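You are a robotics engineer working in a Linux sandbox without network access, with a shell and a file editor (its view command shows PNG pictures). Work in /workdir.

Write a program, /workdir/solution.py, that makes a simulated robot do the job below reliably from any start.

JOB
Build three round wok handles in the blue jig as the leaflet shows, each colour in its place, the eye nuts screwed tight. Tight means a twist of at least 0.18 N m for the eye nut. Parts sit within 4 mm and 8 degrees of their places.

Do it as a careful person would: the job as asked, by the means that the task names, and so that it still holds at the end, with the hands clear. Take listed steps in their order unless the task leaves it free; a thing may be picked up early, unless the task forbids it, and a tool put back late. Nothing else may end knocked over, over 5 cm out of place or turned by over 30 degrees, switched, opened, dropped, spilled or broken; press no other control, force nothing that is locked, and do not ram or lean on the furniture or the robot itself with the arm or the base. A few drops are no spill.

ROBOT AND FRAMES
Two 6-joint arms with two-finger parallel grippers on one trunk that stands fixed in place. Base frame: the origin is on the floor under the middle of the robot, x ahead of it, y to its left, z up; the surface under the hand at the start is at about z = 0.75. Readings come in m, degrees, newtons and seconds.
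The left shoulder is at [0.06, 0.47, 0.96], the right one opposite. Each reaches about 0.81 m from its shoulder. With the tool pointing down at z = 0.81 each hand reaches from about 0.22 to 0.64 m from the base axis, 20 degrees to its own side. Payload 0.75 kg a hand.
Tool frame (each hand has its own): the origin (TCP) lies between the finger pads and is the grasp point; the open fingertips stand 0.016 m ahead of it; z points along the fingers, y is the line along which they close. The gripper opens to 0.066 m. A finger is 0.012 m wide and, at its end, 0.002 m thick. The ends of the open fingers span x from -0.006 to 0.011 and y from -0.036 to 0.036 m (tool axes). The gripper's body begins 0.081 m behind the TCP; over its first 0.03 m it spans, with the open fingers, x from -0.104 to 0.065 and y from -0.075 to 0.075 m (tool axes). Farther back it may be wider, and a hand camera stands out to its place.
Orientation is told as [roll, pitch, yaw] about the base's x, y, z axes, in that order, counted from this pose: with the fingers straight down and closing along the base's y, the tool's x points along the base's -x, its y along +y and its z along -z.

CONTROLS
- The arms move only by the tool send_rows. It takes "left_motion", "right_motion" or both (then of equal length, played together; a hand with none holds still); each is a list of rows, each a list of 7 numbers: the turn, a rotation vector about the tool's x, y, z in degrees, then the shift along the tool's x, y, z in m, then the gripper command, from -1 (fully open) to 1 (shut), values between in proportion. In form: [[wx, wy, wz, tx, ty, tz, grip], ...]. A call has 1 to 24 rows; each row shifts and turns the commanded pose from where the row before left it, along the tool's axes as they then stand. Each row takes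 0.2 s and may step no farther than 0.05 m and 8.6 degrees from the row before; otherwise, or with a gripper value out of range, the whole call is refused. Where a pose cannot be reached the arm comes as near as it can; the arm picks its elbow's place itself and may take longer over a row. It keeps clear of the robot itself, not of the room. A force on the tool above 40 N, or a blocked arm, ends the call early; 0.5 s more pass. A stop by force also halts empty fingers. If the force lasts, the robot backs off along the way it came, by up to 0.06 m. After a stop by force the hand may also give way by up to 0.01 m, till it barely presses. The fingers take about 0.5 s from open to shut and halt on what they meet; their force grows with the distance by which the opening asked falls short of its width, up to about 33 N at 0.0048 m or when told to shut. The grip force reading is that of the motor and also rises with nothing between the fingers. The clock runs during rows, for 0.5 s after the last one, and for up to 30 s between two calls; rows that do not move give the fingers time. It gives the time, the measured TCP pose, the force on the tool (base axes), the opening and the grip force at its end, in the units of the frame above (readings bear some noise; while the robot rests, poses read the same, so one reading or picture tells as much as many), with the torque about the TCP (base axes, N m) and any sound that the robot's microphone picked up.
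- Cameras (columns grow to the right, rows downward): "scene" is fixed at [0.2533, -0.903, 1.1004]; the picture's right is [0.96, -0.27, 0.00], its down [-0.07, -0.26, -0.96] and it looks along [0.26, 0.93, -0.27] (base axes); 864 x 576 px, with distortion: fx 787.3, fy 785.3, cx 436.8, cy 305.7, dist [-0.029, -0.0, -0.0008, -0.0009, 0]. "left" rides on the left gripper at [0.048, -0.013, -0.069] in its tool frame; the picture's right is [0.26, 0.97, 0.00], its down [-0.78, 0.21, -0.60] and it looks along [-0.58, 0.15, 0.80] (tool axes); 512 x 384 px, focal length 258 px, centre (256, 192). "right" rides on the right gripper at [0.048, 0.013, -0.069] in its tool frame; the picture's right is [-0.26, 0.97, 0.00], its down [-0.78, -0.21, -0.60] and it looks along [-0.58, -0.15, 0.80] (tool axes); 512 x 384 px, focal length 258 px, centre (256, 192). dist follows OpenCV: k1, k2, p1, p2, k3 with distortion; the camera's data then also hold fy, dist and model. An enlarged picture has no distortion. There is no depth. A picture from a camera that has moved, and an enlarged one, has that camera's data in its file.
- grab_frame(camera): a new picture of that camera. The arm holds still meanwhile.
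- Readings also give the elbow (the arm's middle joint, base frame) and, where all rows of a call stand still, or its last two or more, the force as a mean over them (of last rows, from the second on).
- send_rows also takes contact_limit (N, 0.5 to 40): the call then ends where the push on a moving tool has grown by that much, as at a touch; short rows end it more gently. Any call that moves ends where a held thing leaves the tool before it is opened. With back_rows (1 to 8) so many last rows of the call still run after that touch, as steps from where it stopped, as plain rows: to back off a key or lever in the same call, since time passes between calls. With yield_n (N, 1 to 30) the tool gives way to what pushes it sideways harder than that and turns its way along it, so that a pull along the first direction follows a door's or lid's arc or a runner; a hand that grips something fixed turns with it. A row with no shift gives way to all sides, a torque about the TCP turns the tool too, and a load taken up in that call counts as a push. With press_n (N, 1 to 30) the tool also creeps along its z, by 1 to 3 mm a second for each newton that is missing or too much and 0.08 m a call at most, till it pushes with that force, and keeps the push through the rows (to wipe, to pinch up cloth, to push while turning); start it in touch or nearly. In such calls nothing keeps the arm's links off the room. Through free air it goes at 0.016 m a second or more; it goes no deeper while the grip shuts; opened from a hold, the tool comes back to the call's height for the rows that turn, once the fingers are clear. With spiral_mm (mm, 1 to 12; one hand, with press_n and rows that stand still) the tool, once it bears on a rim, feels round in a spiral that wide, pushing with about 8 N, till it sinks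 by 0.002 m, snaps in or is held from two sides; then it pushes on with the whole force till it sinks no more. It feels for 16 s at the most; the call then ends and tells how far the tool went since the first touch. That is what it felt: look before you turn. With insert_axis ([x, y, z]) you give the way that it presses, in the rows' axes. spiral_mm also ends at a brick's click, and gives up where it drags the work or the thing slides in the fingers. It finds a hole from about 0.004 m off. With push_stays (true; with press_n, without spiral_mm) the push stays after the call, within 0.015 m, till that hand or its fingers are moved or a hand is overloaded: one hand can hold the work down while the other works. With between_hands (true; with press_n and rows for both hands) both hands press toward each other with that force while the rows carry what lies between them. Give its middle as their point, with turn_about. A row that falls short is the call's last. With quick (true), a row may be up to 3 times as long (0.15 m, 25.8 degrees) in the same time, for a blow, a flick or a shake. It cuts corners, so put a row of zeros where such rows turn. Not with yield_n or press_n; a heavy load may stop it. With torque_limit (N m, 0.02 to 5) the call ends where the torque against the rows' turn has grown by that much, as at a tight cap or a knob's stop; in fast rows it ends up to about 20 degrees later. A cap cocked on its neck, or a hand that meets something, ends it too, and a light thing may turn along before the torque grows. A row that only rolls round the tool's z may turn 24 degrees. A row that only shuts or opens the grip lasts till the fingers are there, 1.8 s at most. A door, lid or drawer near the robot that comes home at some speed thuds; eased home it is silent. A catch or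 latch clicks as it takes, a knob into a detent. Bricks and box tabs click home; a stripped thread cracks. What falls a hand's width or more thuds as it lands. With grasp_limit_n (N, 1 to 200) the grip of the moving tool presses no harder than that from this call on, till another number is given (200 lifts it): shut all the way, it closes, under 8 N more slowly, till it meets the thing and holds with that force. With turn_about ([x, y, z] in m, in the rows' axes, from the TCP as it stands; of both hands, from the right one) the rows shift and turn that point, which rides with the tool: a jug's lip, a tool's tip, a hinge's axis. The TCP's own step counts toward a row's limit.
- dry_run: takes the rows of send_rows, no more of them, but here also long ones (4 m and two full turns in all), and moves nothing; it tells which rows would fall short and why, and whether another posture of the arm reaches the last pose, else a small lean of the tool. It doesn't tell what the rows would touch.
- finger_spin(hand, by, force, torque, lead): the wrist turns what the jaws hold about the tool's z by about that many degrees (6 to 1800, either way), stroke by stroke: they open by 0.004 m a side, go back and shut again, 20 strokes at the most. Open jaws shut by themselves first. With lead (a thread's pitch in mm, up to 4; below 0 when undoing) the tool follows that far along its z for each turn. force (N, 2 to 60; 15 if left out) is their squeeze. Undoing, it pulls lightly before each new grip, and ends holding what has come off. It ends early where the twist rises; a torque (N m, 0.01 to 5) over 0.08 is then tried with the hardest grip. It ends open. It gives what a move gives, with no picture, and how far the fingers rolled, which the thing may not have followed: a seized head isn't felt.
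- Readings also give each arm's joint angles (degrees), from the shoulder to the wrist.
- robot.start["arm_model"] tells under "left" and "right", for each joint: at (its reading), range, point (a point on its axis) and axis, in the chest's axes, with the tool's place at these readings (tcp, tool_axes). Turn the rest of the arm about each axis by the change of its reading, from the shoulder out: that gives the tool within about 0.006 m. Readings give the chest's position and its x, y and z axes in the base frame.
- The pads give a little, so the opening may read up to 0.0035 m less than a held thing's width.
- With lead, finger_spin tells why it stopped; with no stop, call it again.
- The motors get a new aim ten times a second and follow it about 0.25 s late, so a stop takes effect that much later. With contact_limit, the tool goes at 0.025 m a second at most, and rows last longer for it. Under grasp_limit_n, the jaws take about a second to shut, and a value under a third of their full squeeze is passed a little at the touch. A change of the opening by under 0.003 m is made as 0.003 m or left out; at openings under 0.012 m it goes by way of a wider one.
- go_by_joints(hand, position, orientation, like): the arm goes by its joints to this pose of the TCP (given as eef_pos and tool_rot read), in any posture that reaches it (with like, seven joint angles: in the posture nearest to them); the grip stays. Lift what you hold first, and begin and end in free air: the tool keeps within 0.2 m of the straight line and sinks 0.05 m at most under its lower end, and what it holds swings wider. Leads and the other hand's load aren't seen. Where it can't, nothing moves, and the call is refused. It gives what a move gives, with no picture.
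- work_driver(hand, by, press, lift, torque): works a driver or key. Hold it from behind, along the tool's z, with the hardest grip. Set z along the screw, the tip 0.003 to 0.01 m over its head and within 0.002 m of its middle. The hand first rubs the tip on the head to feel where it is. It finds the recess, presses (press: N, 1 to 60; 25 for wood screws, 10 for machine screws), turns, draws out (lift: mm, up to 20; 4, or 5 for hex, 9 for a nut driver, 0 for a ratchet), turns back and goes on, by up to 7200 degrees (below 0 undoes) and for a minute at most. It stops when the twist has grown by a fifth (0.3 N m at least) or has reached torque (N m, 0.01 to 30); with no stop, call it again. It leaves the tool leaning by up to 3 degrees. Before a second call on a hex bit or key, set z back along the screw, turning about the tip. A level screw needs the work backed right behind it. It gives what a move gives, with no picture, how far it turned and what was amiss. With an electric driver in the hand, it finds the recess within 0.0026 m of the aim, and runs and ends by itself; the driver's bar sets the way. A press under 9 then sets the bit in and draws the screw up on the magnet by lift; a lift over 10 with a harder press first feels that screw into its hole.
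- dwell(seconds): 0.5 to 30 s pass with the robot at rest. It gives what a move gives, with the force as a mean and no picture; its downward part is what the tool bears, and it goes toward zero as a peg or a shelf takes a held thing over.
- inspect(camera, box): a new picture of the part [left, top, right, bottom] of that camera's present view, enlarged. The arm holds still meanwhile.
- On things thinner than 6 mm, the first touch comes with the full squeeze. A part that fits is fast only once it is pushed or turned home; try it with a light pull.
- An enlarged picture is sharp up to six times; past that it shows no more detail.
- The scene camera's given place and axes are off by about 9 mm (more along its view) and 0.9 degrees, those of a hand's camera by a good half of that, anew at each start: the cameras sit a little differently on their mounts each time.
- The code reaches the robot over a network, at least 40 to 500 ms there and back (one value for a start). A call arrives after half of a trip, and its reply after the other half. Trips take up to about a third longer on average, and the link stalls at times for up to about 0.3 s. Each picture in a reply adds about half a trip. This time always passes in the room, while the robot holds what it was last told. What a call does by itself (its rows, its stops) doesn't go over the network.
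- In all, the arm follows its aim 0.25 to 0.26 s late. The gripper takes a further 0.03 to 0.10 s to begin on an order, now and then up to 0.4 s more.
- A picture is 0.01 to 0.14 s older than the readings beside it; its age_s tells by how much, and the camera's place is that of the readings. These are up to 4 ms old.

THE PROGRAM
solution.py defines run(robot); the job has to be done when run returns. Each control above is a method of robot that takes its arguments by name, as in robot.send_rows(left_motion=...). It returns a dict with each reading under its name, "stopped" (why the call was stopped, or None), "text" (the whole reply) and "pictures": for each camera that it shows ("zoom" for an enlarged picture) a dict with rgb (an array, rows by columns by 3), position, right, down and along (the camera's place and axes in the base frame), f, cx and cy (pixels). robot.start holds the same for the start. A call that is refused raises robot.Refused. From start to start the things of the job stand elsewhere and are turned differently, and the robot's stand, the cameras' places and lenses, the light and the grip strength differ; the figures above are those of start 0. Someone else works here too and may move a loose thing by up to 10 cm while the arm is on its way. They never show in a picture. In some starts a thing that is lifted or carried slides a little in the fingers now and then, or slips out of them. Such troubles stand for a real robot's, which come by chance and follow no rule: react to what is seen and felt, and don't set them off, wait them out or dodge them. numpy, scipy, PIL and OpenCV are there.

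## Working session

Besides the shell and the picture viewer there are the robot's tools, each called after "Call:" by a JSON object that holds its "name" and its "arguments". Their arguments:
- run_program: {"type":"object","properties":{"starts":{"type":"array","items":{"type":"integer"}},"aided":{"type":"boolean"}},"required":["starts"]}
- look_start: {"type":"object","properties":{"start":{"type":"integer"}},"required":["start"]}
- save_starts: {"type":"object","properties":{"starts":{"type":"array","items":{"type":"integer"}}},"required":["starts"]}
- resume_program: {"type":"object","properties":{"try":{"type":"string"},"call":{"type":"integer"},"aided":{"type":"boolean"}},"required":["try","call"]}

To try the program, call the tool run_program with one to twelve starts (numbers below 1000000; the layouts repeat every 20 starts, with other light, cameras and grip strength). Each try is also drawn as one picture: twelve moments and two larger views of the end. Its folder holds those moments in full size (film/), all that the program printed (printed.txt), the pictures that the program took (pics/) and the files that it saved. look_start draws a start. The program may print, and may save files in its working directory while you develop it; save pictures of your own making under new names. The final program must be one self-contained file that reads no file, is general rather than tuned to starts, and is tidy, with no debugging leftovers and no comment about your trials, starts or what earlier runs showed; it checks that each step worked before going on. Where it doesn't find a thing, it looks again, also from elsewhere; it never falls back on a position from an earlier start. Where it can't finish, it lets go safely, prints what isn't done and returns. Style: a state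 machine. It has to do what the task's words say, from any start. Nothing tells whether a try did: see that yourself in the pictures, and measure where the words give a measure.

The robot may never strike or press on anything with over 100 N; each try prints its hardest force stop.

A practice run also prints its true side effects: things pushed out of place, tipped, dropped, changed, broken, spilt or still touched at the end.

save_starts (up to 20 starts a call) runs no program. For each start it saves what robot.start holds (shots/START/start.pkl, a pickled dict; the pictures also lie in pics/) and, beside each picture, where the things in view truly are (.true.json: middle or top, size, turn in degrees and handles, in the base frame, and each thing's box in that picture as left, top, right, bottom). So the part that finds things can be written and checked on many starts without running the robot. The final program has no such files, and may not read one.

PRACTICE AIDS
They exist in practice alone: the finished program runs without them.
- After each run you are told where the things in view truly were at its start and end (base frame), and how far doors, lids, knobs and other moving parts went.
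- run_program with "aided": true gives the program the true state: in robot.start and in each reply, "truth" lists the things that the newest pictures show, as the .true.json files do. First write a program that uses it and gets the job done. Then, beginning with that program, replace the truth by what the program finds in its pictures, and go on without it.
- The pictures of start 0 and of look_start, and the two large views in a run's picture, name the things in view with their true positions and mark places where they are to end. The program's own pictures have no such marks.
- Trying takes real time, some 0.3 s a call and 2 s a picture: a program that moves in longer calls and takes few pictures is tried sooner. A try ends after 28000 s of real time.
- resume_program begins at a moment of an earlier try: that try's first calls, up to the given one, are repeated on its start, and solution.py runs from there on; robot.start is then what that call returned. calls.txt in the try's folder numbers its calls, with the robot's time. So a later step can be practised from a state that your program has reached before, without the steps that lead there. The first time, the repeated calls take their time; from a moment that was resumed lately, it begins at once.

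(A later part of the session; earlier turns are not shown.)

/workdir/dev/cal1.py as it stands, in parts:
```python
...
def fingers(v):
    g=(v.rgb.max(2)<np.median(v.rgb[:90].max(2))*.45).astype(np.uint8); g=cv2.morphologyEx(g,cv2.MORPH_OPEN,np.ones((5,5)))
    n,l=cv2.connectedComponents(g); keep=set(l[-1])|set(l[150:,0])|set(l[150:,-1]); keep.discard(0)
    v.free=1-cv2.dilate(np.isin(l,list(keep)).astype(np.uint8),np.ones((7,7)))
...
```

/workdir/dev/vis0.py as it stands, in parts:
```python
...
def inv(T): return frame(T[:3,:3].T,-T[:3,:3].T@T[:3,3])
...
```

View /workdir/v/a.png

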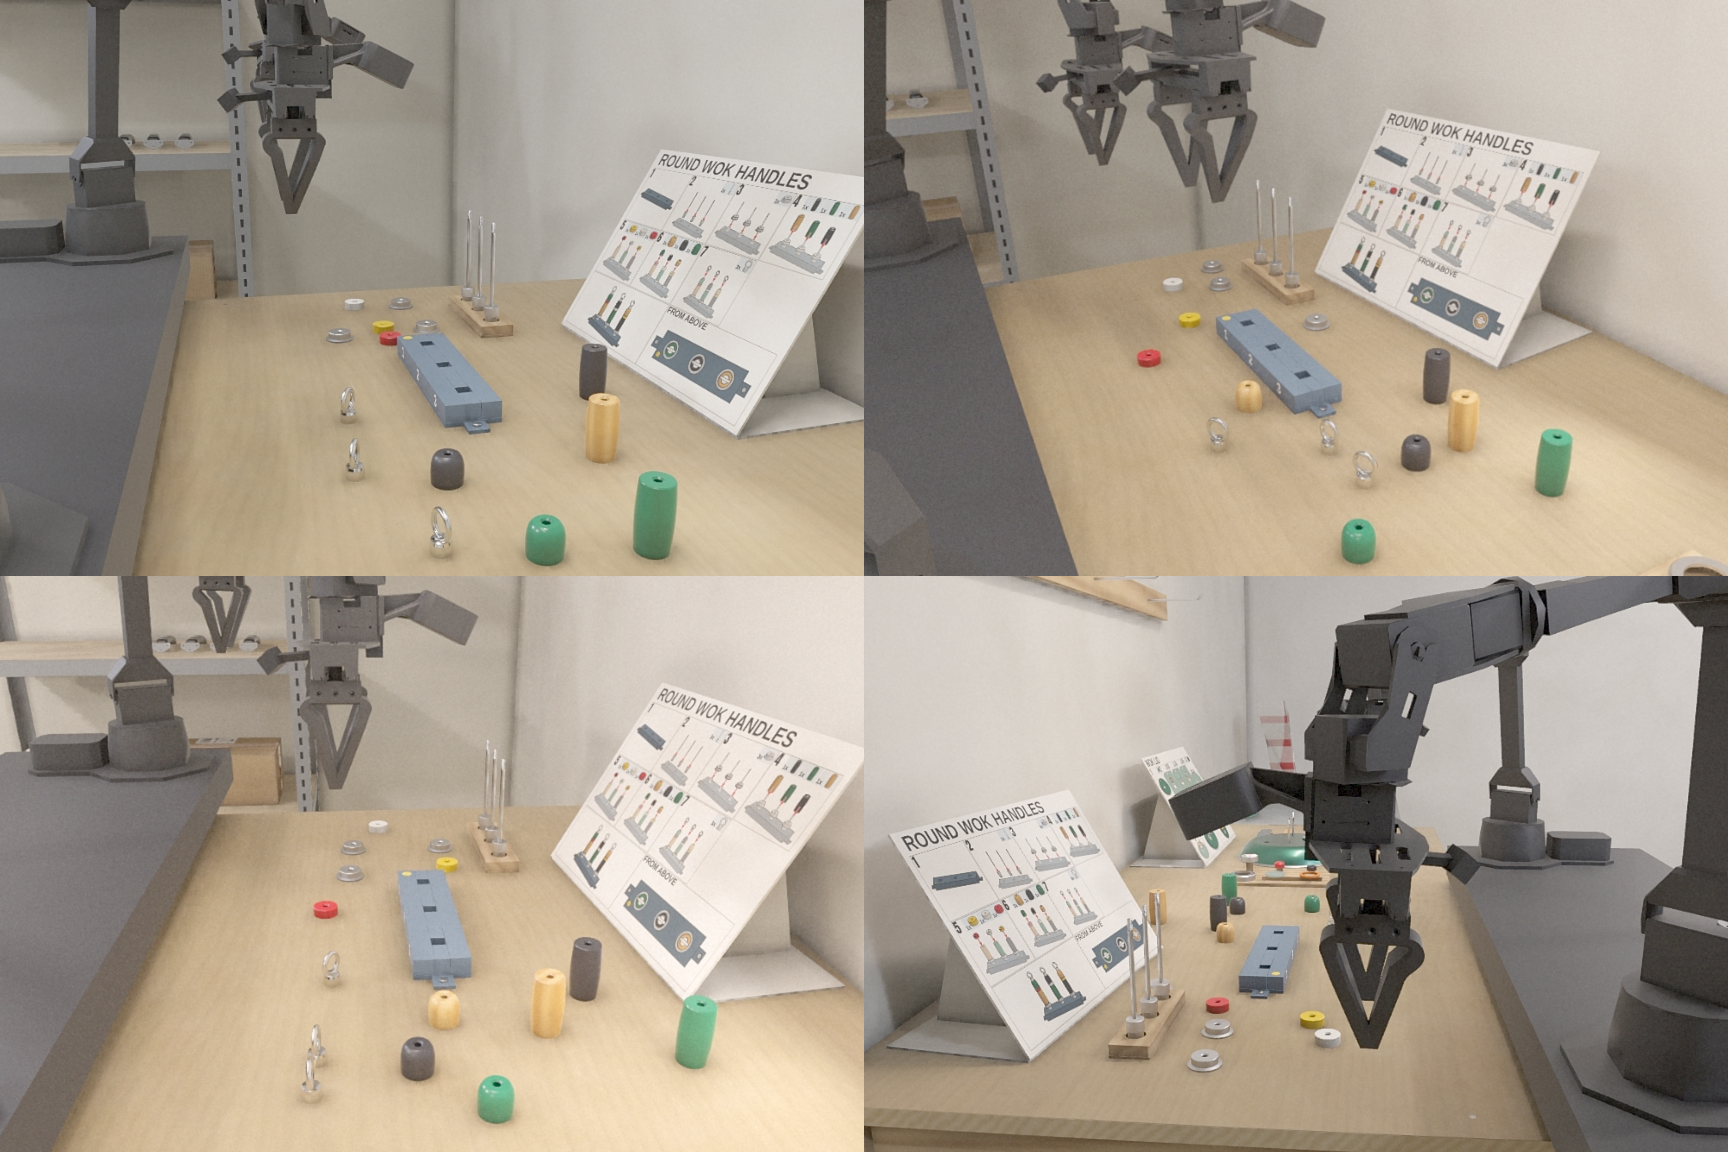

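```bash
cd /workdir; mkdir -p src; cat > src/a_geo.py <<'E'
"""Builds three round wok handles in the blue jig, as the leaflet shows."""
from collections import namedtuple

import cv2
import numpy as np
from scipy.optimize import least_squares
from scipy.spatial.transform import Rotation

MM = 1e-3
DEG = np.pi / 180
TABLE = 0.75
UP = np.array([0.0, 0.0, 1.0])
FINGERS_DOWN = np.diag([-1.0, 1.0, -1.0])


# ---------------------------------------------------------------- geometry

def turn(vector):
    return cv2.Rodrigues(np.asarray(vector, float))[0]


def turn_vector(matrix):
    return Rotation.from_matrix(matrix).as_rotvec()


def frame(place=(0, 0, 0), axes=None):
    pose = np.eye(4)
    pose[:3, 3] = place
    if axes is not None:
        pose[:3, :3] = axes
    return pose


def frame_from_columns(place, columns):
    return frame(place, Rotation.from_matrix(np.transpose(columns)).as_matrix())


def inverse(pose):
    return frame(-pose[:3, :3].T @ pose[:3, 3], pose[:3, :3].T)


def nudge(six):
    return frame(six[:3], turn(six[3:6]))


def moved(pose, shift):
    return frame(shift) @ pose


def apply(pose, points):
    return np.asarray(points) @ pose[:3, :3].T + pose[:3, 3]


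def unit(vectors):
    return vectors / np.maximum(np.linalg.norm(vectors, axis=-1, keepdims=True), 1e-12)


def difference(start, end):
    """Shift and turn, in base axes, that lead from one pose to the other."""
    return np.r_[end[:3, 3] - start[:3, 3], turn_vector(end[:3, :3] @ start[:3, :3].T)]


def between(start, end, share):
    step = difference(start, end) * share
    return frame(start[:3, 3] + step[:3], turn(step[3:]) @ start[:3, :3])


def steps_needed(start, end, shift, angle):
    step = difference(start, end)
    return max(1, int(np.ceil(max(np.linalg.norm(step[:3]) / shift, np.linalg.norm(step[3:]) / angle))))


def heading(angle):
    return np.array([np.cos(angle), np.sin(angle), 0.0])


def hand_axes(azimuth, lean):
    """Fingers down, leaning toward the azimuth, and closing along a level line."""
    return turn(UP * azimuth) @ turn([0, -lean, 0]) @ FINGERS_DOWN


def wrapped(angle, period=2 * np.pi):
    return (angle + period / 2) % period - period / 2


def level_distance(a, b):
    return np.linalg.norm(np.asarray(a)[..., :2] - np.asarray(b)[..., :2], axis=-1)


E
cat > src/b_shapes.py <<'E'
# ---------------------------------------------------------------- shapes
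# A shape gives the edges that an eye at a given place sees, as points and tangents. Sizes are written in mm.

SIGHT_STEPS = np.r_[0.3, 0.6, 1, 1.5, 2:12, 12:70:2.5] * MM


def line(start, end, spacing):
    count = max(1, int(round(np.linalg.norm(end - start) / spacing)))
    shares = (np.arange(count)[:, None] + 0.5) / count
    return start + shares * (end - start), np.tile(unit(end - start), (count, 1))


def circle(radius, centre, spacing):
    a = np.linspace(0, 2 * np.pi, max(8, int(2 * np.pi * radius / spacing)), endpoint=False)
    return centre + radius * np.c_[np.cos(a), np.sin(a), 0 * a], np.c_[-np.sin(a), np.cos(a), 0 * a]


def corners(half_x, half_y, centre):
    return centre + np.array([(-1, -1, 0), (1, -1, 0), (1, 1, 0), (-1, 1, 0)]) * (half_x, half_y, 0)


def rectangle(half_x, half_y, centre, spacing):
    points = corners(half_x, half_y, centre)
    return [line(a, b, spacing) for a, b in zip(points, np.roll(points, 1, 0))]


def box(half_x, half_y, height, spacing):
    uprights = [line(foot, foot + UP * height, spacing) for foot in corners(half_x, half_y, 0)]
    return rectangle(half_x, half_y, 0, spacing) + rectangle(half_x, half_y, UP * height, spacing) + uprights


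class Shape:
    def edges(self, eye, spacing):
        raise NotImplementedError

    def contains(self, points):
        return np.zeros(points.shape[:-1], bool)

    def hides(self, points, eye):
        return self.contains(points[:, None] + SIGHT_STEPS[:, None] * unit(eye - points)[:, None]).any(1)

    def outline(self, eye, spacing):
        points, tangents = map(np.vstack, zip(*self.edges(eye, spacing)))
        seen = ~self.hides(points, eye)
        return points[seen], tangents[seen]


class Turned(Shape):
    """A round body: its profile as (radius, height) from the foot up, and the circles that show as edges."""

    def __init__(self, profile, circles):
        self.profile = np.array(profile, float) * MM
        self.circles = np.array(circles, float).reshape(-1, 2) * MM
        self.radius, self.height = self.profile.max(0)

    def contains(self, points):
        heights = self.profile[:, 1] + np.arange(len(self.profile)) * 1e-8
        radii = np.interp(points[..., 2], heights, self.profile[:, 0], left=0, right=0)
        return np.hypot(points[..., 0], points[..., 1]) < radii - 0.06 * MM

    def edges(self, eye, spacing):
        found = [circle(radius, UP * height, spacing) for radius, height in self.circles]
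        for (r0, z0), (r1, z1) in zip(self.profile, self.profile[1:]):
            if z1 - z0 < 1.2 * MM:
                continue
            cosine = (r0 + (r1 - r0) / (z1 - z0) * (eye[2] - z0)) / max(np.hypot(*eye[:2]), 1e-9)
            for side in (-1, 1) if abs(cosine) < 1 else ():
                out = heading(np.arctan2(eye[1], eye[0]) + side * np.arccos(cosine))
                found.append(line(out * r0 + UP * z0, out * r1 + UP * z1, spacing))
        return found


class EyeNut(Turned):
    """A collar with a ring on top; the ring lies in the x-z plane."""

    def __init__(self, radius=9, collar=11, ring=13.25, tube=2.5, middle=24.25):
        super().__init__([(radius, 0), (radius, collar)], [(radius, 0), (radius, collar)])
        self.ring, self.tube, self.middle = ring * MM, tube * MM, middle * MM
        self.radius, self.height = self.ring + self.tube, self.middle + self.ring + self.tube

    def contains(self, points):
        off_ring = np.hypot(np.hypot(points[..., 0], points[..., 2] - self.middle) - self.ring, points[..., 1])
        return super().contains(points) | (off_ring < self.tube - 0.15 * MM)

    def edges(self, eye, spacing):
        points, tangents = (v[:, [0, 2, 1]] for v in circle(self.ring, 0, spacing))
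        points = points + UP * self.middle
        across = unit(np.cross(tangents, eye - points)) * self.tube
        return super().edges(eye, spacing) + [(points + across, tangents), (points - across, tangents)]


class JigBlock(Shape):
    half_x, half_y, height, pocket, pitch = np.array([32, 125, 25.7, 8.4, 85]) * MM
    dot, dot_radius = np.array([-20, 113, 25.7]) * MM, 6 * MM

    def hull(self):
        return np.vstack([corners(self.half_x, self.half_y, UP * z) for z in (0, self.height)])

    def mouth(self, place):
        return np.array([0, (1 - place) * self.pitch, self.height])

    def contains(self, points):
        return (abs(points) < np.array([self.half_x, self.half_y, self.height]) - 0.1 * MM).all(-1)

    def edges(self, eye, spacing):
        found = box(self.half_x, self.half_y, self.height, 2 * spacing) + [circle(self.dot_radius, self.dot, spacing)]
        for place in range(3):
            found += rectangle(self.pocket, self.pocket, self.mouth(place), spacing)
        return found


class Fingers(Shape):
    """Both fingers, in the tool's frame."""
    SHARP = [[(8.3, 0, 15.7), (-1.5, 0, 15.7)], [(-1.5, 0, 15.7), (-15.7, 4, -25)], [(8.3, 2.2, 15.7), (15.6, 17.7, -20)]]
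    BULK = [[(8.3, 0, 15.7), (-1.5, 0, 15.7), (8.3, 2.2, 15.7), (-27, 5, -55), (23, 5, -55), (23, 34, -55), (-27, 34, -55)],
            [(25, 3, -30), (25, 26, -30), (28, 3, -42), (28, 34, -42), (15, 3, -60), (15, 34, -60)]]

    def __init__(self, width):
        self.width = width

    def both(self, groups):
        return [(np.array(g) * MM + (0, self.width / 2, 0)) * (1, side, 1) for g in groups for side in (-1, 1)]

    def edges(self, eye, spacing):
        return [line(a + 0.07 * (b - a), b - 0.07 * (b - a), np.linalg.norm(b - a) / 16) for a, b in self.both(self.SHARP)]


JIG = JigBlock()
ROD = Turned([(11, 21), (11, 34.5), (3, 34.5), (3, 158.8), (1.8, 160)], [(11, 21), (11, 34.5)])
GUARD = Turned([(20, 0), (20, 2.2), (15.7, 2.2), (15.7, 11.5), (15.2, 12)], [(20, 2.2), (15.7, 2.2), (15.7, 11.5), (4.8, 12)])
LONG = Turned([(13.9, 0), (15.2, 15.5), (15.7, 31), (15.2, 46.5), (13.9, 62)], [(13.9, 0), (13.9, 62), (4.8, 62)])
BAND = Turned([(15.2, 0), (15.7, 0.5), (15.7, 11.5), (15.2, 12)], [(15.7, 0.5), (15.7, 11.5), (4.8, 12)])
END = Turned([(14.75, 0), (15.7, 10), (15.45, 17), (14.6, 23), (13.1, 27), (10.3, 30)], [(14.75, 0), (10.3, 30), (4.8, 30)])
NUT = EyeNut()


E
cat > src/c_view.py <<'E'
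# ---------------------------------------------------------------- pictures

class View:
    """A picture of a hand's camera, with the arm's joint angles and opening at that moment."""

    def __init__(self, picture, arm, joints, width):
        self.arm, self.joints, self.width = arm, joints, width
        self.focal, self.centre = picture["f"], np.array([picture["cx"], picture["cy"]]) - 0.5
        self.rgb = np.asarray(picture["rgb"])
        logs = np.log(self.rgb.astype(np.float32) + 25)
        tones = np.dstack([logs.mean(2), 1.5 * (logs[..., 0] - logs[..., 1]), 1.5 * (logs[..., 1] - logs[..., 2])])
        tones = cv2.GaussianBlur(tones, (0, 0), 0.9)
        self.slopes = [cv2.Sobel(tones, -1, 1, 0, scale=1 / 8), cv2.Sobel(tones, -1, 0, 1, scale=1 / 8)]
        self.free = np.ones(self.rgb.shape[:2], np.uint8)

    def camera(self):
        return self.arm.camera(self.joints)

    def project(self, points):
        """Pixels of points that are given in the camera's frame."""
        return self.focal * points[..., :2] / np.maximum(points[..., 2:], 2 * MM) + self.centre

    def pixels(self, points):
        return self.project(apply(inverse(self.camera()), points))

    def on_level(self, pixels, height):
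        camera = self.camera()
        rays = np.c_[(pixels - self.centre) / self.focal, np.ones(len(pixels))] @ camera[:3, :3].T
        return camera[:3, 3] + rays * (height - camera[2, 3]) / np.minimum(rays[:, 2:], -1e-3)

    def patch(self, points, margin=0):
        """Mask of the hull of points that are given in the camera's frame."""
        hull = cv2.convexHull(np.clip(self.project(points), -2e4, 2e4).round().astype(np.int32))
        mask = cv2.fillConvexPoly(np.zeros_like(self.free), hull, 1)
        return cv2.polylines(mask, [hull], True, 1, 2 * margin + 1)

    def leave_out_fingers(self):
        for points in Fingers(self.width).both(Fingers.BULK):
            self.free &= 1 - self.patch(apply(inverse(self.arm.mount), points), 2 + int(self.focal / 150))

    def shows(self, pixels):
        rows, columns = self.free.shape
        inside = ((pixels > 3) & (pixels < (columns - 4, rows - 4))).all(-1)
        whole = pixels[inside].round().astype(int)
        inside[inside] = self.free[whole[:, 1], whole[:, 0]] > 0
        return inside

    def slope_along(self, pixels, directions):
        """How fast brightness and colour change at these pixels along these directions."""
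        u, v = pixels[..., 0].astype(np.float32), pixels[..., 1].astype(np.float32)
        return sum(cv2.remap(self.slopes[k], u, v, cv2.INTER_LINEAR) * directions[..., k, None] for k in (0, 1))

    def colour_at(self, points):
        pixels = self.pixels(points)
        whole = pixels[self.shows(pixels)].round().astype(int)
        return np.median(self.rgb[whole[:, 1], whole[:, 0]], axis=0) + 5.0 if len(whole) else np.full(3, np.nan)

    def blue(self):
        """Mask of what has the jig's colour, judged against the table."""
        logs = np.log(cv2.GaussianBlur(self.rgb, (0, 0), 1.2).astype(np.float32) + 8)
        coolness = logs[..., 2] - logs[..., 0]
        table = np.percentile(coolness[self.free > 0], 25)
        return ((coolness > table + 0.68) & (logs[..., 2] > logs[..., 1] - 0.03) & (self.free > 0)).astype(np.uint8)


Sight = namedtuple("Sight", "view shape pose")
Fit = namedtuple("Fit", "values support spread")


def contour(sight, apart=4):
    """The shape's visible edge points, with their pixels and their normals in the picture."""
    view, shape, pose = sight
    spacing = apart * max(np.linalg.norm(pose[:3, 3]), 0.05) / view.focal
    points, tangents = shape.outline(inverse(pose)[:3, 3], spacing)
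    ahead = apply(pose, points)
    pixels = view.project(ahead)
    shown = view.shows(pixels) & (ahead[:, 2] > 0.02)
    along = unit(view.project(apply(pose, points + 0.1 * MM * tangents)) - pixels)[shown]
    return points[shown], pixels[shown], np.c_[along[:, 1], -along[:, 0]]


def nearest_edges(view, pixels, normals, reach):
    """How far along each normal the best edge lies, and how clear that edge is (0 to 1)."""
    offsets = np.arange(-np.ceil(2.5 * reach) - 1, np.ceil(2.5 * reach) + 1.1, 0.5)
    probes = pixels[:, None] + offsets[:, None] * normals[:, None]
    beside = 1.3 * np.c_[-normals[:, 1], normals[:, 0]][:, None]
    strength = np.linalg.norm(sum(view.slope_along(probes + k * beside, normals[:, None]) for k in (-1, 0, 1)), axis=2) / 3
    peak = np.zeros(strength.shape, bool)
    peak[:, 1:-1] = (strength[:, 1:-1] >= strength[:, :-2]) & (strength[:, 1:-1] > strength[:, 2:])
    merit = peak * strength ** 2.5 / (strength ** 2 + 0.02 ** 2) * np.exp(-0.5 * (offsets / reach) ** 2)
    rows, best = np.arange(len(pixels)), np.clip(merit.argmax(1), 1, len(offsets) - 2)
    before, top, after = (strength[rows, best + k] for k in (-1, 0, 1))
    fine = np.clip(0.5 * (before - after) / np.minimum(before - 2 * top + after, -1e-9), -0.5, 0.5)
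    return offsets[best] + 0.5 * fine, peak[rows, best] * top ** 2 / (top ** 2 + 0.015 ** 2)


def fit_edges(model, doubt, start=None, reaches=(6, 4, 3, 2, 1.5, 1.2, 1, 1)):
    """Finds the values for which the sights that model(values) gives lie on the pictures' edges.

    The values are expected to be zero, give or take their doubt. The result tells for each sight
    which share of its outline the picture bears out (not a number where it is out of view)."""
    doubt = np.array(doubt, float)
    scaled = np.zeros(len(doubt)) if start is None else start / doubt
    for reach in reaches:
        sights = model(scaled * doubt)
        marks = [contour(sight) for sight in sights]
        used = [k for k, mark in enumerate(marks) if len(mark[0]) > 3]
        if not used:
            return Fit(scaled * doubt, np.full(len(sights), np.nan), doubt)
        offsets, clarity = map(np.concatenate, zip(*[nearest_edges(sights[k].view, *marks[k][1:], reach) for k in used]))

        def drift(values):
            now = model(values * doubt)
            return np.concatenate([((now[k].view.project(apply(now[k].pose, marks[k][0])) - marks[k][1]) * marks[k][2]).sum(1)
                                   for k in used])

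        slopes = np.stack([drift(scaled + 1e-3 * axis) * 1e3 for axis in np.eye(len(doubt))], 1)
        step = np.zeros(len(doubt))
        for _ in range(4):
            weights = clarity / (1 + ((slopes @ step - offsets) / (0.6 * reach)) ** 2) / (2 * reach) ** 2
            normal = slopes.T @ (weights[:, None] * slopes) + np.eye(len(doubt))
            step = np.linalg.solve(normal, slopes.T @ (weights * offsets) - scaled)
        scaled = scaled + step
    borne_out = clarity * np.exp(-0.5 * ((slopes @ step - offsets) / 0.8) ** 2)
    support = np.full(len(sights), np.nan)
    support[used] = [part.mean() for part in np.split(borne_out, np.cumsum([len(marks[k][0]) for k in used])[:-1])]
    return Fit(scaled * doubt, support, np.sqrt(np.diag(np.linalg.inv(normal))) * doubt)


E
cat > src/d_arm.py <<'E'
# ---------------------------------------------------------------- arms

class Trouble(Exception):
    """A step did not work out."""


class Arm:
    """One arm with its hand's camera. Poses are true ones: the readings, corrected by the calibration."""
    JOINTS = [0, 1, 3, 4, 5, 6]
    PLAY = np.array([0.15, 1.0, 0.42, 0.27, 0.3, 0.27]) * DEG
    WEIGHTS = np.array([1, 1, 1, 0.2, 0.2, 0.2])
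    OPENING = 0.066

    def __init__(self, robot, side):
        self.robot, self.side = robot, side
        model, chest = robot.start["arm_model"][side], np.array(robot.start["chest position"])
        self.rest = np.radians(model["at"])[self.JOINTS]
        self.limits = np.radians(model["range"])[self.JOINTS]
        self.axes = unit(np.array(model["axis"])[self.JOINTS])
        self.pivots = np.array(model["point"])[self.JOINTS] + chest
        self.rest_pose = frame_from_columns(np.array(model["tcp"]) + chest, model["tool_axes"])
        self.shoulder = self.pivots[1]
        self.told_mount = inverse(self.rest_pose) @ self.told_camera(robot.start["pictures"][side])
        self.mount, self.offsets = self.told_mount, np.zeros(6)
        self.lead, self.grip = np.zeros(6), -1.0
        self.note(robot.start)

    @staticmethod
    def told_camera(picture):
        return frame_from_columns(picture["position"], [picture["right"], picture["down"], picture["along"]])

    def chain(self, joints, with_slopes=False):
        """The tool's pose at these joint angles and, if asked for, how it moves with each of them."""
        pose, axes, pivots = np.eye(4), [], []
        for axis, pivot, angle in zip(self.axes, self.pivots, joints - self.rest):
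            axes.append(pose[:3, :3] @ axis)
            pivots.append(apply(pose, pivot))
            swing = turn(axis * angle)
            pose = pose @ frame(pivot - swing @ pivot, swing)
        pose = pose @ self.rest_pose
        if not with_slopes:
            return pose
        return pose, np.vstack([np.cross(axes, pose[:3, 3] - np.array(pivots)).T, np.transpose(axes)])

    def solve(self, goal, joints, rounds=25, damping=1e-6):
        for _ in range(rounds):
            pose, slopes = self.chain(joints, True)
            slopes = slopes * self.WEIGHTS[:, None]
            step = np.linalg.solve(slopes.T @ slopes + damping * np.eye(6), slopes.T @ (difference(pose, goal) * self.WEIGHTS))
            joints = joints + step * min(1, 0.3 / max(abs(step).max(), 1e-9))
            if abs(step).max() < 1e-5:
                break
        return joints

    def note(self, reply):
        told = frame(reply[self.side + "_eef_pos"],
                     Rotation.from_euler("xyz", reply[self.side + "_tool_rot"], degrees=True).as_matrix() @ FINGERS_DOWN)
        self.joints = self.solve(told, np.radians(reply[self.side + "_joint angles"])[self.JOINTS], 1, 0.015)
        self.width = reply[self.side + "_gripper_width"]
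        self.reply = reply

    @property
    def pose(self):
        return self.chain(self.joints + self.offsets)

    def camera(self, joints):
        return self.chain(joints + self.offsets) @ self.mount

    def bearing(self, point):
        return np.arctan2(point[1] - self.shoulder[1], point[0] - self.shoulder[0])

    def stretch(self, pose):
        """Distance from the shoulder to the wrist when the tool has this pose."""
        return np.linalg.norm(apply(pose, (0, 0, -0.2)) - self.shoulder)

    def posture(self, pose):
        """Joint angles for a pose, with the elbow up and the wrist bent down."""
        swing = wrapped(self.bearing(pose[:3, 3]) - self.bearing(self.rest_pose[:3, 3])) * self.axes[0][2]
        return self.solve(pose, np.array([self.rest[0] + swing, 0.5, 1.2, 0, 1.0, 0]), 40)

    def can_take(self, pose, bend=14 * DEG):
        if self.stretch(pose) > 0.596:
            return False
        joints = self.posture(pose)
        return (abs(difference(self.chain(joints), pose)).max() < 1e-3 and joints[4] > bend and abs(joints[3]) < 80 * DEG
                and (joints > self.limits[:, 0] + 0.1).all() and (joints < self.limits[:, 1] - 0.1).all())

    def rows(self, start, end):
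        count = steps_needed(start, end, 0.048, 8.3 * DEG)
        poses = [between(start, end, k / count) for k in range(count + 1)]
        steps = [inverse(a) @ b for a, b in zip(poses, poses[1:])]
        return [[*np.degrees(turn_vector(s[:3, :3])).tolist(), *s[:3, 3].tolist(), self.grip] for s in steps]

    def send(self, rows, **options):
        for first in range(0, len(rows), 24):
            self.note(self.robot.send_rows(**{self.side + "_motion": rows[first:first + 24]}, **options))
            if self.reply["stopped"]:
                break
        return self.reply["stopped"]

    def go(self, *goals, pace=0.035, swing=7 * DEG, ease=True, **options):
        """Moves in straight lines through the goals, at so many m a row, and tells why it was stopped, if it was.

        A joint only follows when its command leads it by the play that friction gives it. So the lead is
        added in the direction of travel and, with ease, taken off at the end, lest the joint creep on."""
        path, pose, joints = [], self.pose, self.joints + self.offsets
        for goal in goals:
            count = steps_needed(pose, goal, pace, swing)
            for k in range(count):
                joints = self.solve(between(pose, goal, (k + 1) / count), joints)
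                path.append(joints - self.offsets)
            pose = goal
        rows, at, lead, way = [], self.joints, self.lead, np.zeros(6)
        command = self.chain(at + lead)
        for joints in path:
            moving = abs(joints - at) > 0.03 * DEG
            way = np.where(moving, np.sign(joints - at), way)
            at, lead = np.where(moving, joints, at), np.where(moving, way * self.PLAY, lead)
            rows += self.rows(command, self.chain(at + lead))
            command = self.chain(at + lead)
        if ease:
            rows += 2 * self.rows(command, command) + self.rows(command, self.chain(at))
        before = self.joints
        stopped = self.send(rows, **options)
        lead = np.zeros(6) if ease and not stopped else lead
        followed = (way != 0) & ((len(path) > 2) | ((self.joints - before) * way > 0.05 * DEG))
        self.lead = np.where(followed, lead, np.clip(at + lead - self.joints, -2 * self.PLAY, 2 * self.PLAY))
        return stopped

    def settle(self, goal, across=0.5 * MM, along=1.2 * MM, tries=5):
        """Corrects the tool's place till it is that near the goal, level and in height."""
        for _ in range(tries):
            miss = difference(self.pose, goal)
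            if np.hypot(*miss[:2]) < across and abs(miss[2]) < along:
                break
            self.go(goal)

    def set_jaws(self, width, **options):
        self.grip = float(np.clip(1 - 2 * width / self.OPENING, -1, 1))
        self.send([[0, 0, 0, 0, 0, 0, self.grip]] * 2, **options)

    def look(self, point=None, zoom=1):
        """A picture of this hand's camera, enlarged around a point if one is given."""
        if point is None:
            picture = self.robot.grab_frame(camera=self.side)["pictures"][self.side]
        else:
            whole = self.robot.start["pictures"][self.side]
            size = np.array(np.shape(whole["rgb"])[1::-1])
            ahead = apply(inverse(self.camera(self.joints)), point)
            half = size / zoom / 2
            middle = np.clip(whole["f"] * ahead[:2] / ahead[2] + (whole["cx"], whole["cy"]), half, size - half)
            picture = self.robot.inspect(camera=self.side, box=np.r_[middle - half, middle + half].round(1).tolist())["pictures"]["zoom"]
        joints = self.solve(self.told_camera(picture) @ inverse(self.told_mount), self.joints, 2, 1e-4)
        view = View(picture, self, joints, self.width)
        view.leave_out_fingers()
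        return view

    def viewing(self, point, axes, distance, above_centre=0.0):
        """The tool's pose, with these axes, from which the camera sees the point that far away."""
        sight = axes @ self.mount[:3, :3] @ (0, -np.sin(above_centre), np.cos(above_centre))
        return frame(point - sight * distance - axes @ self.mount[:3, 3], axes)


E
python3 - <<'E'
import pickle,json,numpy as np
for n in range(20):
    s=pickle.load(open(f'/workdir/shots/{n}/start.pkl','rb'))
    t=json.load(open(f'/workdir/shots/{n}/pics/000_scene.true.json'))['things']
    print(n,s['chest position'],s['left_eef_pos'],s['left_tool_rot'],s['right_eef_pos'],s['right_tool_rot'],sorted(set(x['foot_top_z'][0] for x in t)),s['pictures']['left']['f'],s['pictures']['right']['f'])
E
```

```text
0 [-0.0, -0.0002, 0.9602] [0.3202, 0.1509, 1.0517] [0.5, 0.4, 0.0] [0.3217, -0.148, 1.0067] [-0.4, 0.3, 0.1] [0.75, 0.754] 258.4 258.4
1 [0.0, 0.0001, 0.9601] [0.33, 0.1286, 0.9953] [0.4, 0.5, 0.0] [0.2741, -0.0937, 1.0717] [-0.5, 0.3, 0.0] [0.75, 0.754] 258.4 258.4
2 [0.0001, -0.0002, 0.9599] [0.3358, 0.1125, 1.034] [0.6, 0.5, 0.0] [0.3471, -0.2337, 1.066] [-0.3, 0.5, 0.0] [0.75, 0.754] 258.4 258.4
3 [0.0, 0.0001, 0.96] [0.2708, 0.103, 1.0699] [0.6, 0.4, -0.1] [0.3086, -0.1739, 1.095] [-0.4, 0.3, 0.1] [0.75, 0.754] 258.4 258.4
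4 [-0.0001, -0.0, 0.96] [0.2763, 0.0885, 1.0586] [0.6, 0.3, 0.0] [0.3709, -0.1937, 1.0284] [-0.3, 0.5, 0.2] [0.75, 0.754] 258.4 258.4
5 [-0.0, -0.0001, 0.96] [0.2662, 0.1156, 1.0857] [0.6, 0.4, -0.1] [0.3948, -0.2242, 1.0142] [-0.4, 0.7, 0.1] [0.75, 0.754] 258.4 258.4
6 [0.0002, 0.0, 0.96] [0.3369, 0.11, 0.9966] [0.7, 0.3, 0.0] [0.3577, -0.2174, 1.0604] [-0.4, 0.4, 0.0] [0.75, 0.754] 258.4 258.4
7 [-0.0001, 0.0, 0.9601] [0.3217, 0.1478, 1.056] [0.5, 0.5, 0.0] [0.4438, -0.2618, 1.0009] [-0.3, 0.5, 0.1] [0.75, 0.754] 258.4 258.4
8 [-0.0001, -0.0001, 0.9601] [0.3494, 0.6877, 0.9901] [-1.3, 1.7, 0.0] [0.3213, -0.1498, 1.022] [-0.4, 0.3, 0.1] [0.75, 0.754] 258.4 258.4
9 [-0.0001, 0.0001, 0.96] [0.3375, 0.1068, 1.0311] [0.6, 0.4, -0.1] [0.3761, -0.1829, 1.0174] [-0.5, 0.5, 0.0] [0.75, 0.754] 258.4 258.4
10 [-0.0002, 0.0, 0.9601] [0.3452, 0.0798, 1.0096] [0.5, 0.3, 0.0] [0.3695, -0.1949, 0.9893] [-0.5, 0.6, 0.0] [0.75, 0.754] 258.4 258.4
11 [0.0, 0.0001, 0.9601] [0.3299, 0.1284, 1.0025] [0.5, 0.5, 0.0] [0.3626, -0.2089, 1.0451] [-0.5, 0.5, 0.1] [0.75, 0.754] 258.4 258.4
12 [0.0001, -0.0, 0.96] [0.3424, 0.0888, 1.0245] [0.6, 0.5, -0.1] [0.3356, -0.3058, 1.0824] [-0.4, 0.5, 0.1] [0.75, 0.754] 258.4 258.4
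13 [0.0001, 0.0001, 0.9599] [0.33, 0.129, 1.0076] [0.6, 0.4, -0.1] [0.3173, -0.1581, 1.071] [-0.5, 0.3, 0.1] [0.75, 0.754] 258.4 258.4
14 [0.0001, 0.0, 0.96] [0.3385, 0.1038, 0.9883] [0.6, 0.5, -0.1] [0.3041, -0.1819, 1.0952] [-0.5, 0.5, 0.1] [0.75, 0.754] 258.4 258.4
15 [0.0001, -0.0001, 0.96] [0.3286, 0.132, 0.9929] [0.5, 0.4, -0.1] [0.3212, -0.1499, 1.0667] [-0.6, 0.4, 0.1] [0.75, 0.754] 258.4 258.4
16 [0.0, 0.0002, 0.96] [0.3955, 0.1351, 0.9671] [0.6, 0.6, -0.1] [0.3104, -0.1709, 1.0515] [-0.4, 0.4, 0.2] [0.75, 0.754] 258.4 258.4
17 [0.0001, -0.0001, 0.9599] [0.3345, 0.1162, 1.0047] [0.6, 0.4, -0.1] [0.3155, -0.1616, 1.0365] [-0.4, 0.3, 0.1] [0.75, 0.754] 258.4 258.4
18 [0.0, 0.0001, 0.96] [0.2714, 0.1029, 1.064] [0.6, 0.3, 0.0] [0.3266, -0.1365, 0.9888] [-0.5, 0.3, 0.0] [0.75, 0.754] 258.4 258.4
19 [0.0, 0.0, 0.96] [0.2712, 0.1017, 1.0779] [0.6, 0.4, -0.1] [0.3497, -0.2301, 1.0403] [-0.3, 0.3, 0.0] [0.75, 0.754] 258.4 258.4
```

```bash
cd /workdir; cat > src/e_calib.py <<'E'
# ---------------------------------------------------------------- calibration

MOUNT_DOUBT = np.array([5 * MM] * 3 + [0.4 * DEG] * 3)
OFFSET_DOUBT = np.array([1.5, 1.5, 1.5, 3, 3, 3]) * DEG


def find_mount(arm, views):
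    """Where the camera truly sits on the hand, from its pictures of the fingers."""
    def model(values):
        return [Sight(view, Fingers(view.width), inverse(arm.told_mount @ nudge(values))) for view in views]

    for view in views:
        view.free[:] = 1
    starts = [np.r_[np.array([u, v, 0]) * 5 * MM, 0, 0, 0] for u in (0, -1, 1) for v in (0, -1, 1)]
    best = max((fit_edges(model, MOUNT_DOUBT, start, (14, 10, 8, 6, 4, 3, 2, 1.5, 1, 1)) for start in starts),
               key=lambda fit: np.nanmean(fit.support))
    return best.values, np.nanmean(best.support)


def jig_in_view(view, guess):
    """The jig's pose in the camera's frame and its support, starting from a rough pose in the base frame."""
    def half(picture):
        return cv2.resize(picture.astype(np.float32), None, fx=0.5, fy=0.5, interpolation=cv2.INTER_AREA)

    margin, tries = 26, []
    votes = np.pad(half(2.0 * view.blue() - view.free), margin)
    for roll in np.arange(-9, 10, 3) * DEG:
        pose = inverse(view.camera()) @ guess
        pose = frame(pose[:3, 3], turn(unit(pose[:3, 3]) * roll) @ pose[:3, :3])
        _, overlap, _, spot = cv2.minMaxLoc(cv2.matchTemplate(votes, half(view.patch(apply(pose, JIG.hull()))), cv2.TM_CCORR))
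        shift = 2 * (np.array(spot) - margin) * pose[2, 3] / view.focal
        tries.append((overlap, moved(pose, (*shift, 0))))
    rough = max(tries, key=lambda entry: entry[0])[1]
    fit = fit_edges(lambda values: [Sight(view, JIG, rough @ nudge(values))], [10 * MM] * 3 + [3 * DEG] * 3,
                    reaches=(8, 6, 5, 4, 3, 2, 1.5, 1, 1))
    return rough @ nudge(fit.values), np.nan_to_num(fit.support[0])


def find_jig(views):
    """A rough pose of the jig, its y axis toward the yellow dot, or None."""
    found = []
    for view in views:
        count, labels, stats, _ = cv2.connectedComponentsWithStats(cv2.morphologyEx(view.blue(), cv2.MORPH_CLOSE, np.ones((5, 5))))
        for label in np.flatnonzero(stats[1:, cv2.CC_STAT_AREA] > 1500) + 1:
            points = view.on_level(np.argwhere(labels == label)[::5, ::-1], TABLE + JIG.height / 2)[:, :2]
            variances, directions = np.linalg.eigh(np.cov(points.T))
            if abs(np.sqrt(3 * variances[1]) - JIG.half_y) > 0.025 or variances[0] > 0.03 ** 2:
                continue
            for along in (directions[:, 1], -directions[:, 1]):
                guess = frame((*points.mean(0), TABLE), turn(UP * np.arctan2(-along[0], along[1])))
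                pose, support = jig_in_view(view, guess)
                dot = view.colour_at(apply(view.camera() @ pose, circle(2 * MM, JIG.dot, MM)[0]))
                if support > 0.45 and dot[0] > 1.3 * dot[2]:
                    found.append((support, guess))
    return max(found, key=lambda entry: entry[0])[1] if found else None


def calibrate(arms, mounts, finger_views, views, rough_jig):
    """Sets each arm's joint offsets and camera mount from its views of the jig, and returns the jig's pose."""
    def adopt(values):
        for k, arm in enumerate(arms):
            arm.offsets = values[4 + 12 * k:][:6]
            arm.mount = arm.told_mount @ nudge(values[10 + 12 * k:][:6])
        return moved(rough_jig, values[:3]) @ frame(axes=turn(UP * values[3]))

    def misses(scaled):
        values = scaled * doubt
        jig = adopt(values)
        gaps = [apply(inverse(view.camera()) @ jig, JIG.hull()) - apply(pose, JIG.hull()) for view, pose in sighted]
        slips = [(values[10 + 12 * k:][:6] - mount)[:3] for k, mount in enumerate(mounts)]
        return np.r_[np.ravel(gaps) / (3 * MM), np.ravel(slips) / MM, scaled / 3]

    def model(values):
        jig = adopt(values)
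        return ([Sight(view, JIG, inverse(view.camera()) @ jig) for view in views]
                + [Sight(view, Fingers(view.width), inverse(view.arm.mount)) for view in finger_views])

    doubt = np.r_[0.03, 0.03, 0.3 * MM, 5 * DEG, np.tile(np.r_[OFFSET_DOUBT, MOUNT_DOUBT], len(arms))]
    values = np.r_[np.zeros(4), np.concatenate([np.r_[np.zeros(6), mount] for mount in mounts])]
    for _ in range(2):
        jig = adopt(values)
        seen = [view for view in views if view.shows(view.pixels(apply(jig, JIG.hull()))).sum() >= 4]
        sighted = [(view, pose) for view in seen for pose, support in [jig_in_view(view, jig)] if support > 0.45]
        if min(sum(view.arm is arm for view, _ in sighted) for arm in arms) < 3:
            return None
        values = least_squares(misses, values / doubt, loss="soft_l1", max_nfev=15).x * doubt
    fit = fit_edges(model, doubt, values, (3, 2, 1.5, 1.2, 1, 1))
    return adopt(fit.values) if np.nanmedian(fit.support[:len(views)]) > 0.4 else None


E
cat > src/dbg.py <<'E'


# ======== development only
import pickle, time, sys, os
np.set_printoptions(precision=2, suppress=True, linewidth=200)
LOG = []
_OUT = None
NCALL = [0]
def say(*a):
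    global _OUT
    if _OUT is None: _OUT = open('out.txt', 'w')
    _OUT.write('[%d] ' % NCALL[0] + ' '.join(str(x) for x in a) + '\n'); _OUT.flush()
def jpg(rgb): return cv2.imencode('.jpg', np.asarray(rgb), [1, 97, cv2.IMWRITE_JPEG_SAMPLING_FACTOR, cv2.IMWRITE_JPEG_SAMPLING_FACTOR_444])[1]
class Spy:
    def __init__(s, robot): s._r = robot; s.start = robot.start; s.Refused = robot.Refused; s.truth = {}; s.npic = 0
    def __getattr__(s, name):
        f = getattr(s._r, name)
        def call(**kw):
            r = f(**kw); NCALL[0] += 1
            if r.get('stopped'): say('STOP', name, r['stopped'])
            if r.get('truth'): s.last_truth = r['truth']
            LOG.append(dict(kind='call', n=NCALL[0], name=name, kw={k: (v if not k.endswith('motion') else len(v)) for k, v in kw.items()}, r={k: v for k, v in r.items() if k != 'pictures'}))
            return r
        return call
_vinit = View.__init__
def _v(self, picture, arm, joints, width):
    _vinit(self, picture, arm, joints, width); self.n = NCALL[0]
    if RECORD: LOG.append(dict(kind='pic', n=NCALL[0], side=arm.side, joints=joints.copy(), width=width, pic={**picture, 'rgb': jpg(picture['rgb'])}, offsets=arm.offsets.copy(), mount=arm.mount.copy()))
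RECORD = True
View.__init__ = _v
def dump(robot=None):
    pickle.dump(dict(log=LOG, start={k: v for k, v in robot.start.items()} if robot else None), open('log.pkl', 'wb'))
def draw(view, sights, scale=1, gamma=.7):
    im = cv2.resize((255 * (view.rgb[..., ::-1] / 255.) ** gamma).astype(np.uint8), None, fx=scale, fy=scale, interpolation=cv2.INTER_CUBIC)
    for c in cv2.findContours(view.free, cv2.RETR_LIST, cv2.CHAIN_APPROX_SIMPLE)[0]: cv2.polylines(im, [(c * scale).astype(np.int32)], True, (255, 0, 255), 1)
    for s in sights:
        if s.view is view:
            for u in contour(s, 5)[1]: cv2.circle(im, tuple(((u + .5) * scale * 16 - 8).round().astype(int).tolist()), 10, (0, 255, 0), -1, cv2.LINE_AA, 4)
    cv2.putText(im, str(getattr(view, 'n', '')), (4, 16), 0, .5, (0, 0, 255), 1)
    return im
E
cat > src/x1.py <<'E'
def glance(arm, point, azimuth, lean, distance, above):
    for extra in np.arange(0, 31, 5) * DEG:
        pose = arm.viewing(np.asarray(point, float), hand_axes(arm.bearing(point) + azimuth, lean + extra), distance, above)
        if arm.can_take(pose, 20 * DEG):
            arm.go(pose); return arm.look()
    say('skip', arm.side, point, azimuth, lean)
def park(arm):
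    s = np.sign(arm.shoulder[1])
    arm.go(frame((0.36, s * 0.27, 1.06), hand_axes(-s * 30 * DEG, 0)))
def run(robot):
    robot = Spy(robot)
    try: run2(robot)
    finally: dump(robot)
def run2(robot):
    arms = [Arm(robot, s) for s in ('left', 'right')]
    for a in arms: park(a)
    views = []; fviews = []; mounts = []
    for a in arms:
        s = np.sign(a.shoulder[1]); fv = []
        a.go(frame((0.45, s * 0.27, 1.02), hand_axes(-s * 30 * DEG, -10 * DEG)))
        for w in (0.024, 0.066):
            a.set_jaws(w); fv += [a.look(), a.look(apply(a.pose, (0.003, 0, 0.008)), 2)]
        t = time.process_time(); m, sup = find_mount(a, fv); mounts.append(m); fviews += fv; a.mount = a.told_mount @ nudge(m)
        say(a.side, 'mount', m[:3] * 1e3, m[3:] / DEG, sup, time.process_time() - t)
        for (x, y, az) in ((.62, .38, 20), (.42, .38, -20), (.42, .2, 25), (.62, .2, -15), (.6, .02, 15), (.42, 0.02, -20)):
            v = glance(a, (x, s * y - .06, TABLE), az * DEG * s, -10 * DEG, .35, 15 * DEG)
            if v: views.append(v)
        park(a)
    t = time.process_time(); jig = find_jig(views); say('jig', jig, time.process_time() - t)
    for a in arms:
        for az, lean, d in ((0, 0, .25), (50, 15, .27), (50, -20, .26), (0, -22, .25), (-50, -20, .26), (-50, 15, .27), (0, 25, .26), (-90, 0, .24), (80, 0, .24)):
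            v = glance(a, apply(jig, (0, 0, JIG.height)), az * DEG, lean * DEG, d, 17 * DEG)
            if v: views.append(v)
        park(a)
    t = time.process_time(); jig = calibrate(arms, mounts, fviews, views, jig); say('jig', jig[:3, 3] * 1e3, turn_vector(jig[:3, :3]) / DEG, time.process_time() - t)
    for a in arms:
        E = inverse(a.told_mount) @ a.mount; say(a.side, a.offsets / DEG, E[:3, 3] * 1e3, turn_vector(E[:3, :3]) / DEG)
    rng = np.random.default_rng(0)
    for a, P, lean in ((arms[0], (.498, .055, .94), 14), (arms[1], (.498, -.03, .94), 22), (arms[1], (.45, -.25, .87), 5)):
        G = frame(P, hand_axes(a.bearing(P), lean * DEG)); a.go(moved(G, (-.02, 0, .03)))
        for k in range(6):
            H = moved(G, rng.normal(0, .002, 3)); out = []
            for i in range(4):
                a.go(H); e = difference(a.pose, H) * 1e3; out.append('%.1f/%.1f' % (np.hypot(*e[:2]), e[2]) + str(((a.solve(H, a.joints + a.offsets) - a.offsets - a.joints) / DEG).round(2)[:5]))
            say(' '.join(out))
        park(a)
E
cat > build.sh <<'E'
#!/bin/bash
# usage: build.sh experiment.py
cd /workdir; cat src/[a-h]_*.py src/dbg.py ${1:+src/$1} > solution.py; cat src/[a-h]_*.py src/dbg.py > dev/lib.py; python3 -c "import solution"
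E
chmod +x build.sh; ./build.sh x1.py
```

```text
(no output)
```

Call:
{"name": "run_program", "arguments": {"starts": [1,3]}}

```text
start 1: the program ran to its end; ended at 214 s after 144 calls; force stops 0; side effects: none; picture: runs/007_start1/film.png
truly, at the start (base frame, m): socket rod middle [0.623, 0.285, 0.834], turned -90.0 degrees; flame guard middle [0.523, 0.326, 0.756], turned -93.0 degrees; beech long grip middle [0.652, -0.3, 0.781], turned -79.0 degrees; red grip band middle [0.368, 0.03, 0.756], turned -89.0 degrees; green grip end middle [0.603, -0.221, 0.765], turned -62.0 degrees; socket rod middle [0.623, 0.225, 0.834], turned -90.0 degrees; flame guard middle [0.538, 0.223, 0.756], turned -104.0 degrees; green long grip middle [0.506, -0.414, 0.781], turned -99.0 degrees; white grip band middle [0.343, 0.312, 0.756], turned -94.0 degrees; black grip end middle [0.495, -0.314, 0.765], turned -102.0 degrees; socket rod middle [0.623, 0.165, 0.834], turned -90.0 degrees; flame guard middle [0.583, 0.039, 0.756], turned -62.0 degrees; black long grip middle [0.616, -0.147, 0.781], turned -89.0 degrees; yellow grip band middle [0.391, 0.19, 0.756], turned -104.0 degrees; beech grip end middle [0.541, -0.215, 0.765], turned -85.0 degrees; eye nut middle [0.413, -0.214, 0.77], turned -77.0 degrees
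truly, at the end (base frame, m): socket rod middle [0.623, 0.285, 0.834], turned -90.0 degrees; flame guard middle [0.523, 0.326, 0.756], turned -93.0 degrees; beech long grip middle [0.652, -0.3, 0.781], turned -79.0 degrees; red grip band middle [0.368, 0.03, 0.756], turned -89.0 degrees; green grip end middle [0.603, -0.221, 0.765], turned -62.0 degrees; socket rod middle [0.623, 0.225, 0.834], turned -90.0 degrees; flame guard middle [0.538, 0.223, 0.756], turned -104.0 degrees; green long grip middle [0.506, -0.414, 0.781], turned -99.0 degrees; white grip band middle [0.343, 0.312, 0.756], turned -94.0 degrees; black grip end middle [0.495, -0.314, 0.765], turned -102.0 degrees; socket rod middle [0.623, 0.165, 0.834], turned -90.0 degrees; flame guard middle [0.583, 0.039, 0.756], turned -62.0 degrees; black long grip middle [0.616, -0.147, 0.781], turned -89.0 degrees; yellow grip band middle [0.391, 0.19, 0.756], turned -104.0 degrees; beech grip end middle [0.541, -0.215, 0.765], turned -85.0 degrees; eye nut middle [0.413, -0.214, 0.77], turned -77.0 degrees

start 3: the program ran to its end; ended at 267 s after 144 calls; force stops 0; side effects: none; picture: runs/007_start3/film.png
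truly, at the start (base frame, m): socket rod middle [0.623, 0.285, 0.834], turned -90.0 degrees; flame guard middle [0.539, 0.294, 0.756], turned -74.0 degrees; beech long grip middle [0.625, -0.273, 0.781], turned -105.0 degrees; red grip band middle [0.337, 0.033, 0.756], turned -119.0 degrees; green grip end middle [0.628, -0.345, 0.765], turned -87.0 degrees; socket rod middle [0.623, 0.225, 0.834], turned -90.0 degrees; flame guard middle [0.534, 0.218, 0.756], turned -93.0 degrees; green long grip middle [0.546, -0.412, 0.781], turned -87.0 degrees; white grip band middle [0.332, 0.273, 0.756], turned -89.0 degrees; black grip end middle [0.557, -0.332, 0.765], turned -85.0 degrees; socket rod middle [0.623, 0.165, 0.834], turned -90.0 degrees; flame guard middle [0.424, 0.089, 0.756], turned -79.0 degrees; black long grip middle [0.593, -0.154, 0.781], turned -112.0 degrees; yellow grip band middle [0.463, 0.193, 0.756], turned -85.0 degrees; beech grip end middle [0.405, -0.252, 0.765], turned -112.0 degrees; eye nut middle [0.326, -0.196, 0.77], turned -68.0 degrees
truly, at the end (base frame, m): socket rod middle [0.623, 0.285, 0.834], turned -90.0 degrees; flame guard middle [0.539, 0.294, 0.756], turned -74.0 degrees; beech long grip middle [0.625, -0.273, 0.781], turned -105.0 degrees; red grip band middle [0.337, 0.033, 0.756], turned -119.0 degrees; green grip end middle [0.628, -0.345, 0.765], turned -87.0 degrees; socket rod middle [0.623, 0.225, 0.834], turned -90.0 degrees; flame guard middle [0.534, 0.218, 0.756], turned -93.0 degrees; green long grip middle [0.546, -0.412, 0.781], turned -87.0 degrees; white grip band middle [0.332, 0.273, 0.756], turned -89.0 degrees; black grip end middle [0.557, -0.332, 0.765], turned -85.0 degrees; socket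 rod middle [0.623, 0.165, 0.834], turned -90.0 degrees; flame guard middle [0.424, 0.089, 0.756], turned -79.0 degrees; black long grip middle [0.593, -0.154, 0.781], turned -112.0 degrees; yellow grip band middle [0.463, 0.193, 0.756], turned -85.0 degrees; beech grip end middle [0.405, -0.252, 0.765], turned -112.0 degrees; eye nut middle [0.326, -0.196, 0.77], turned -68.0 degrees
```

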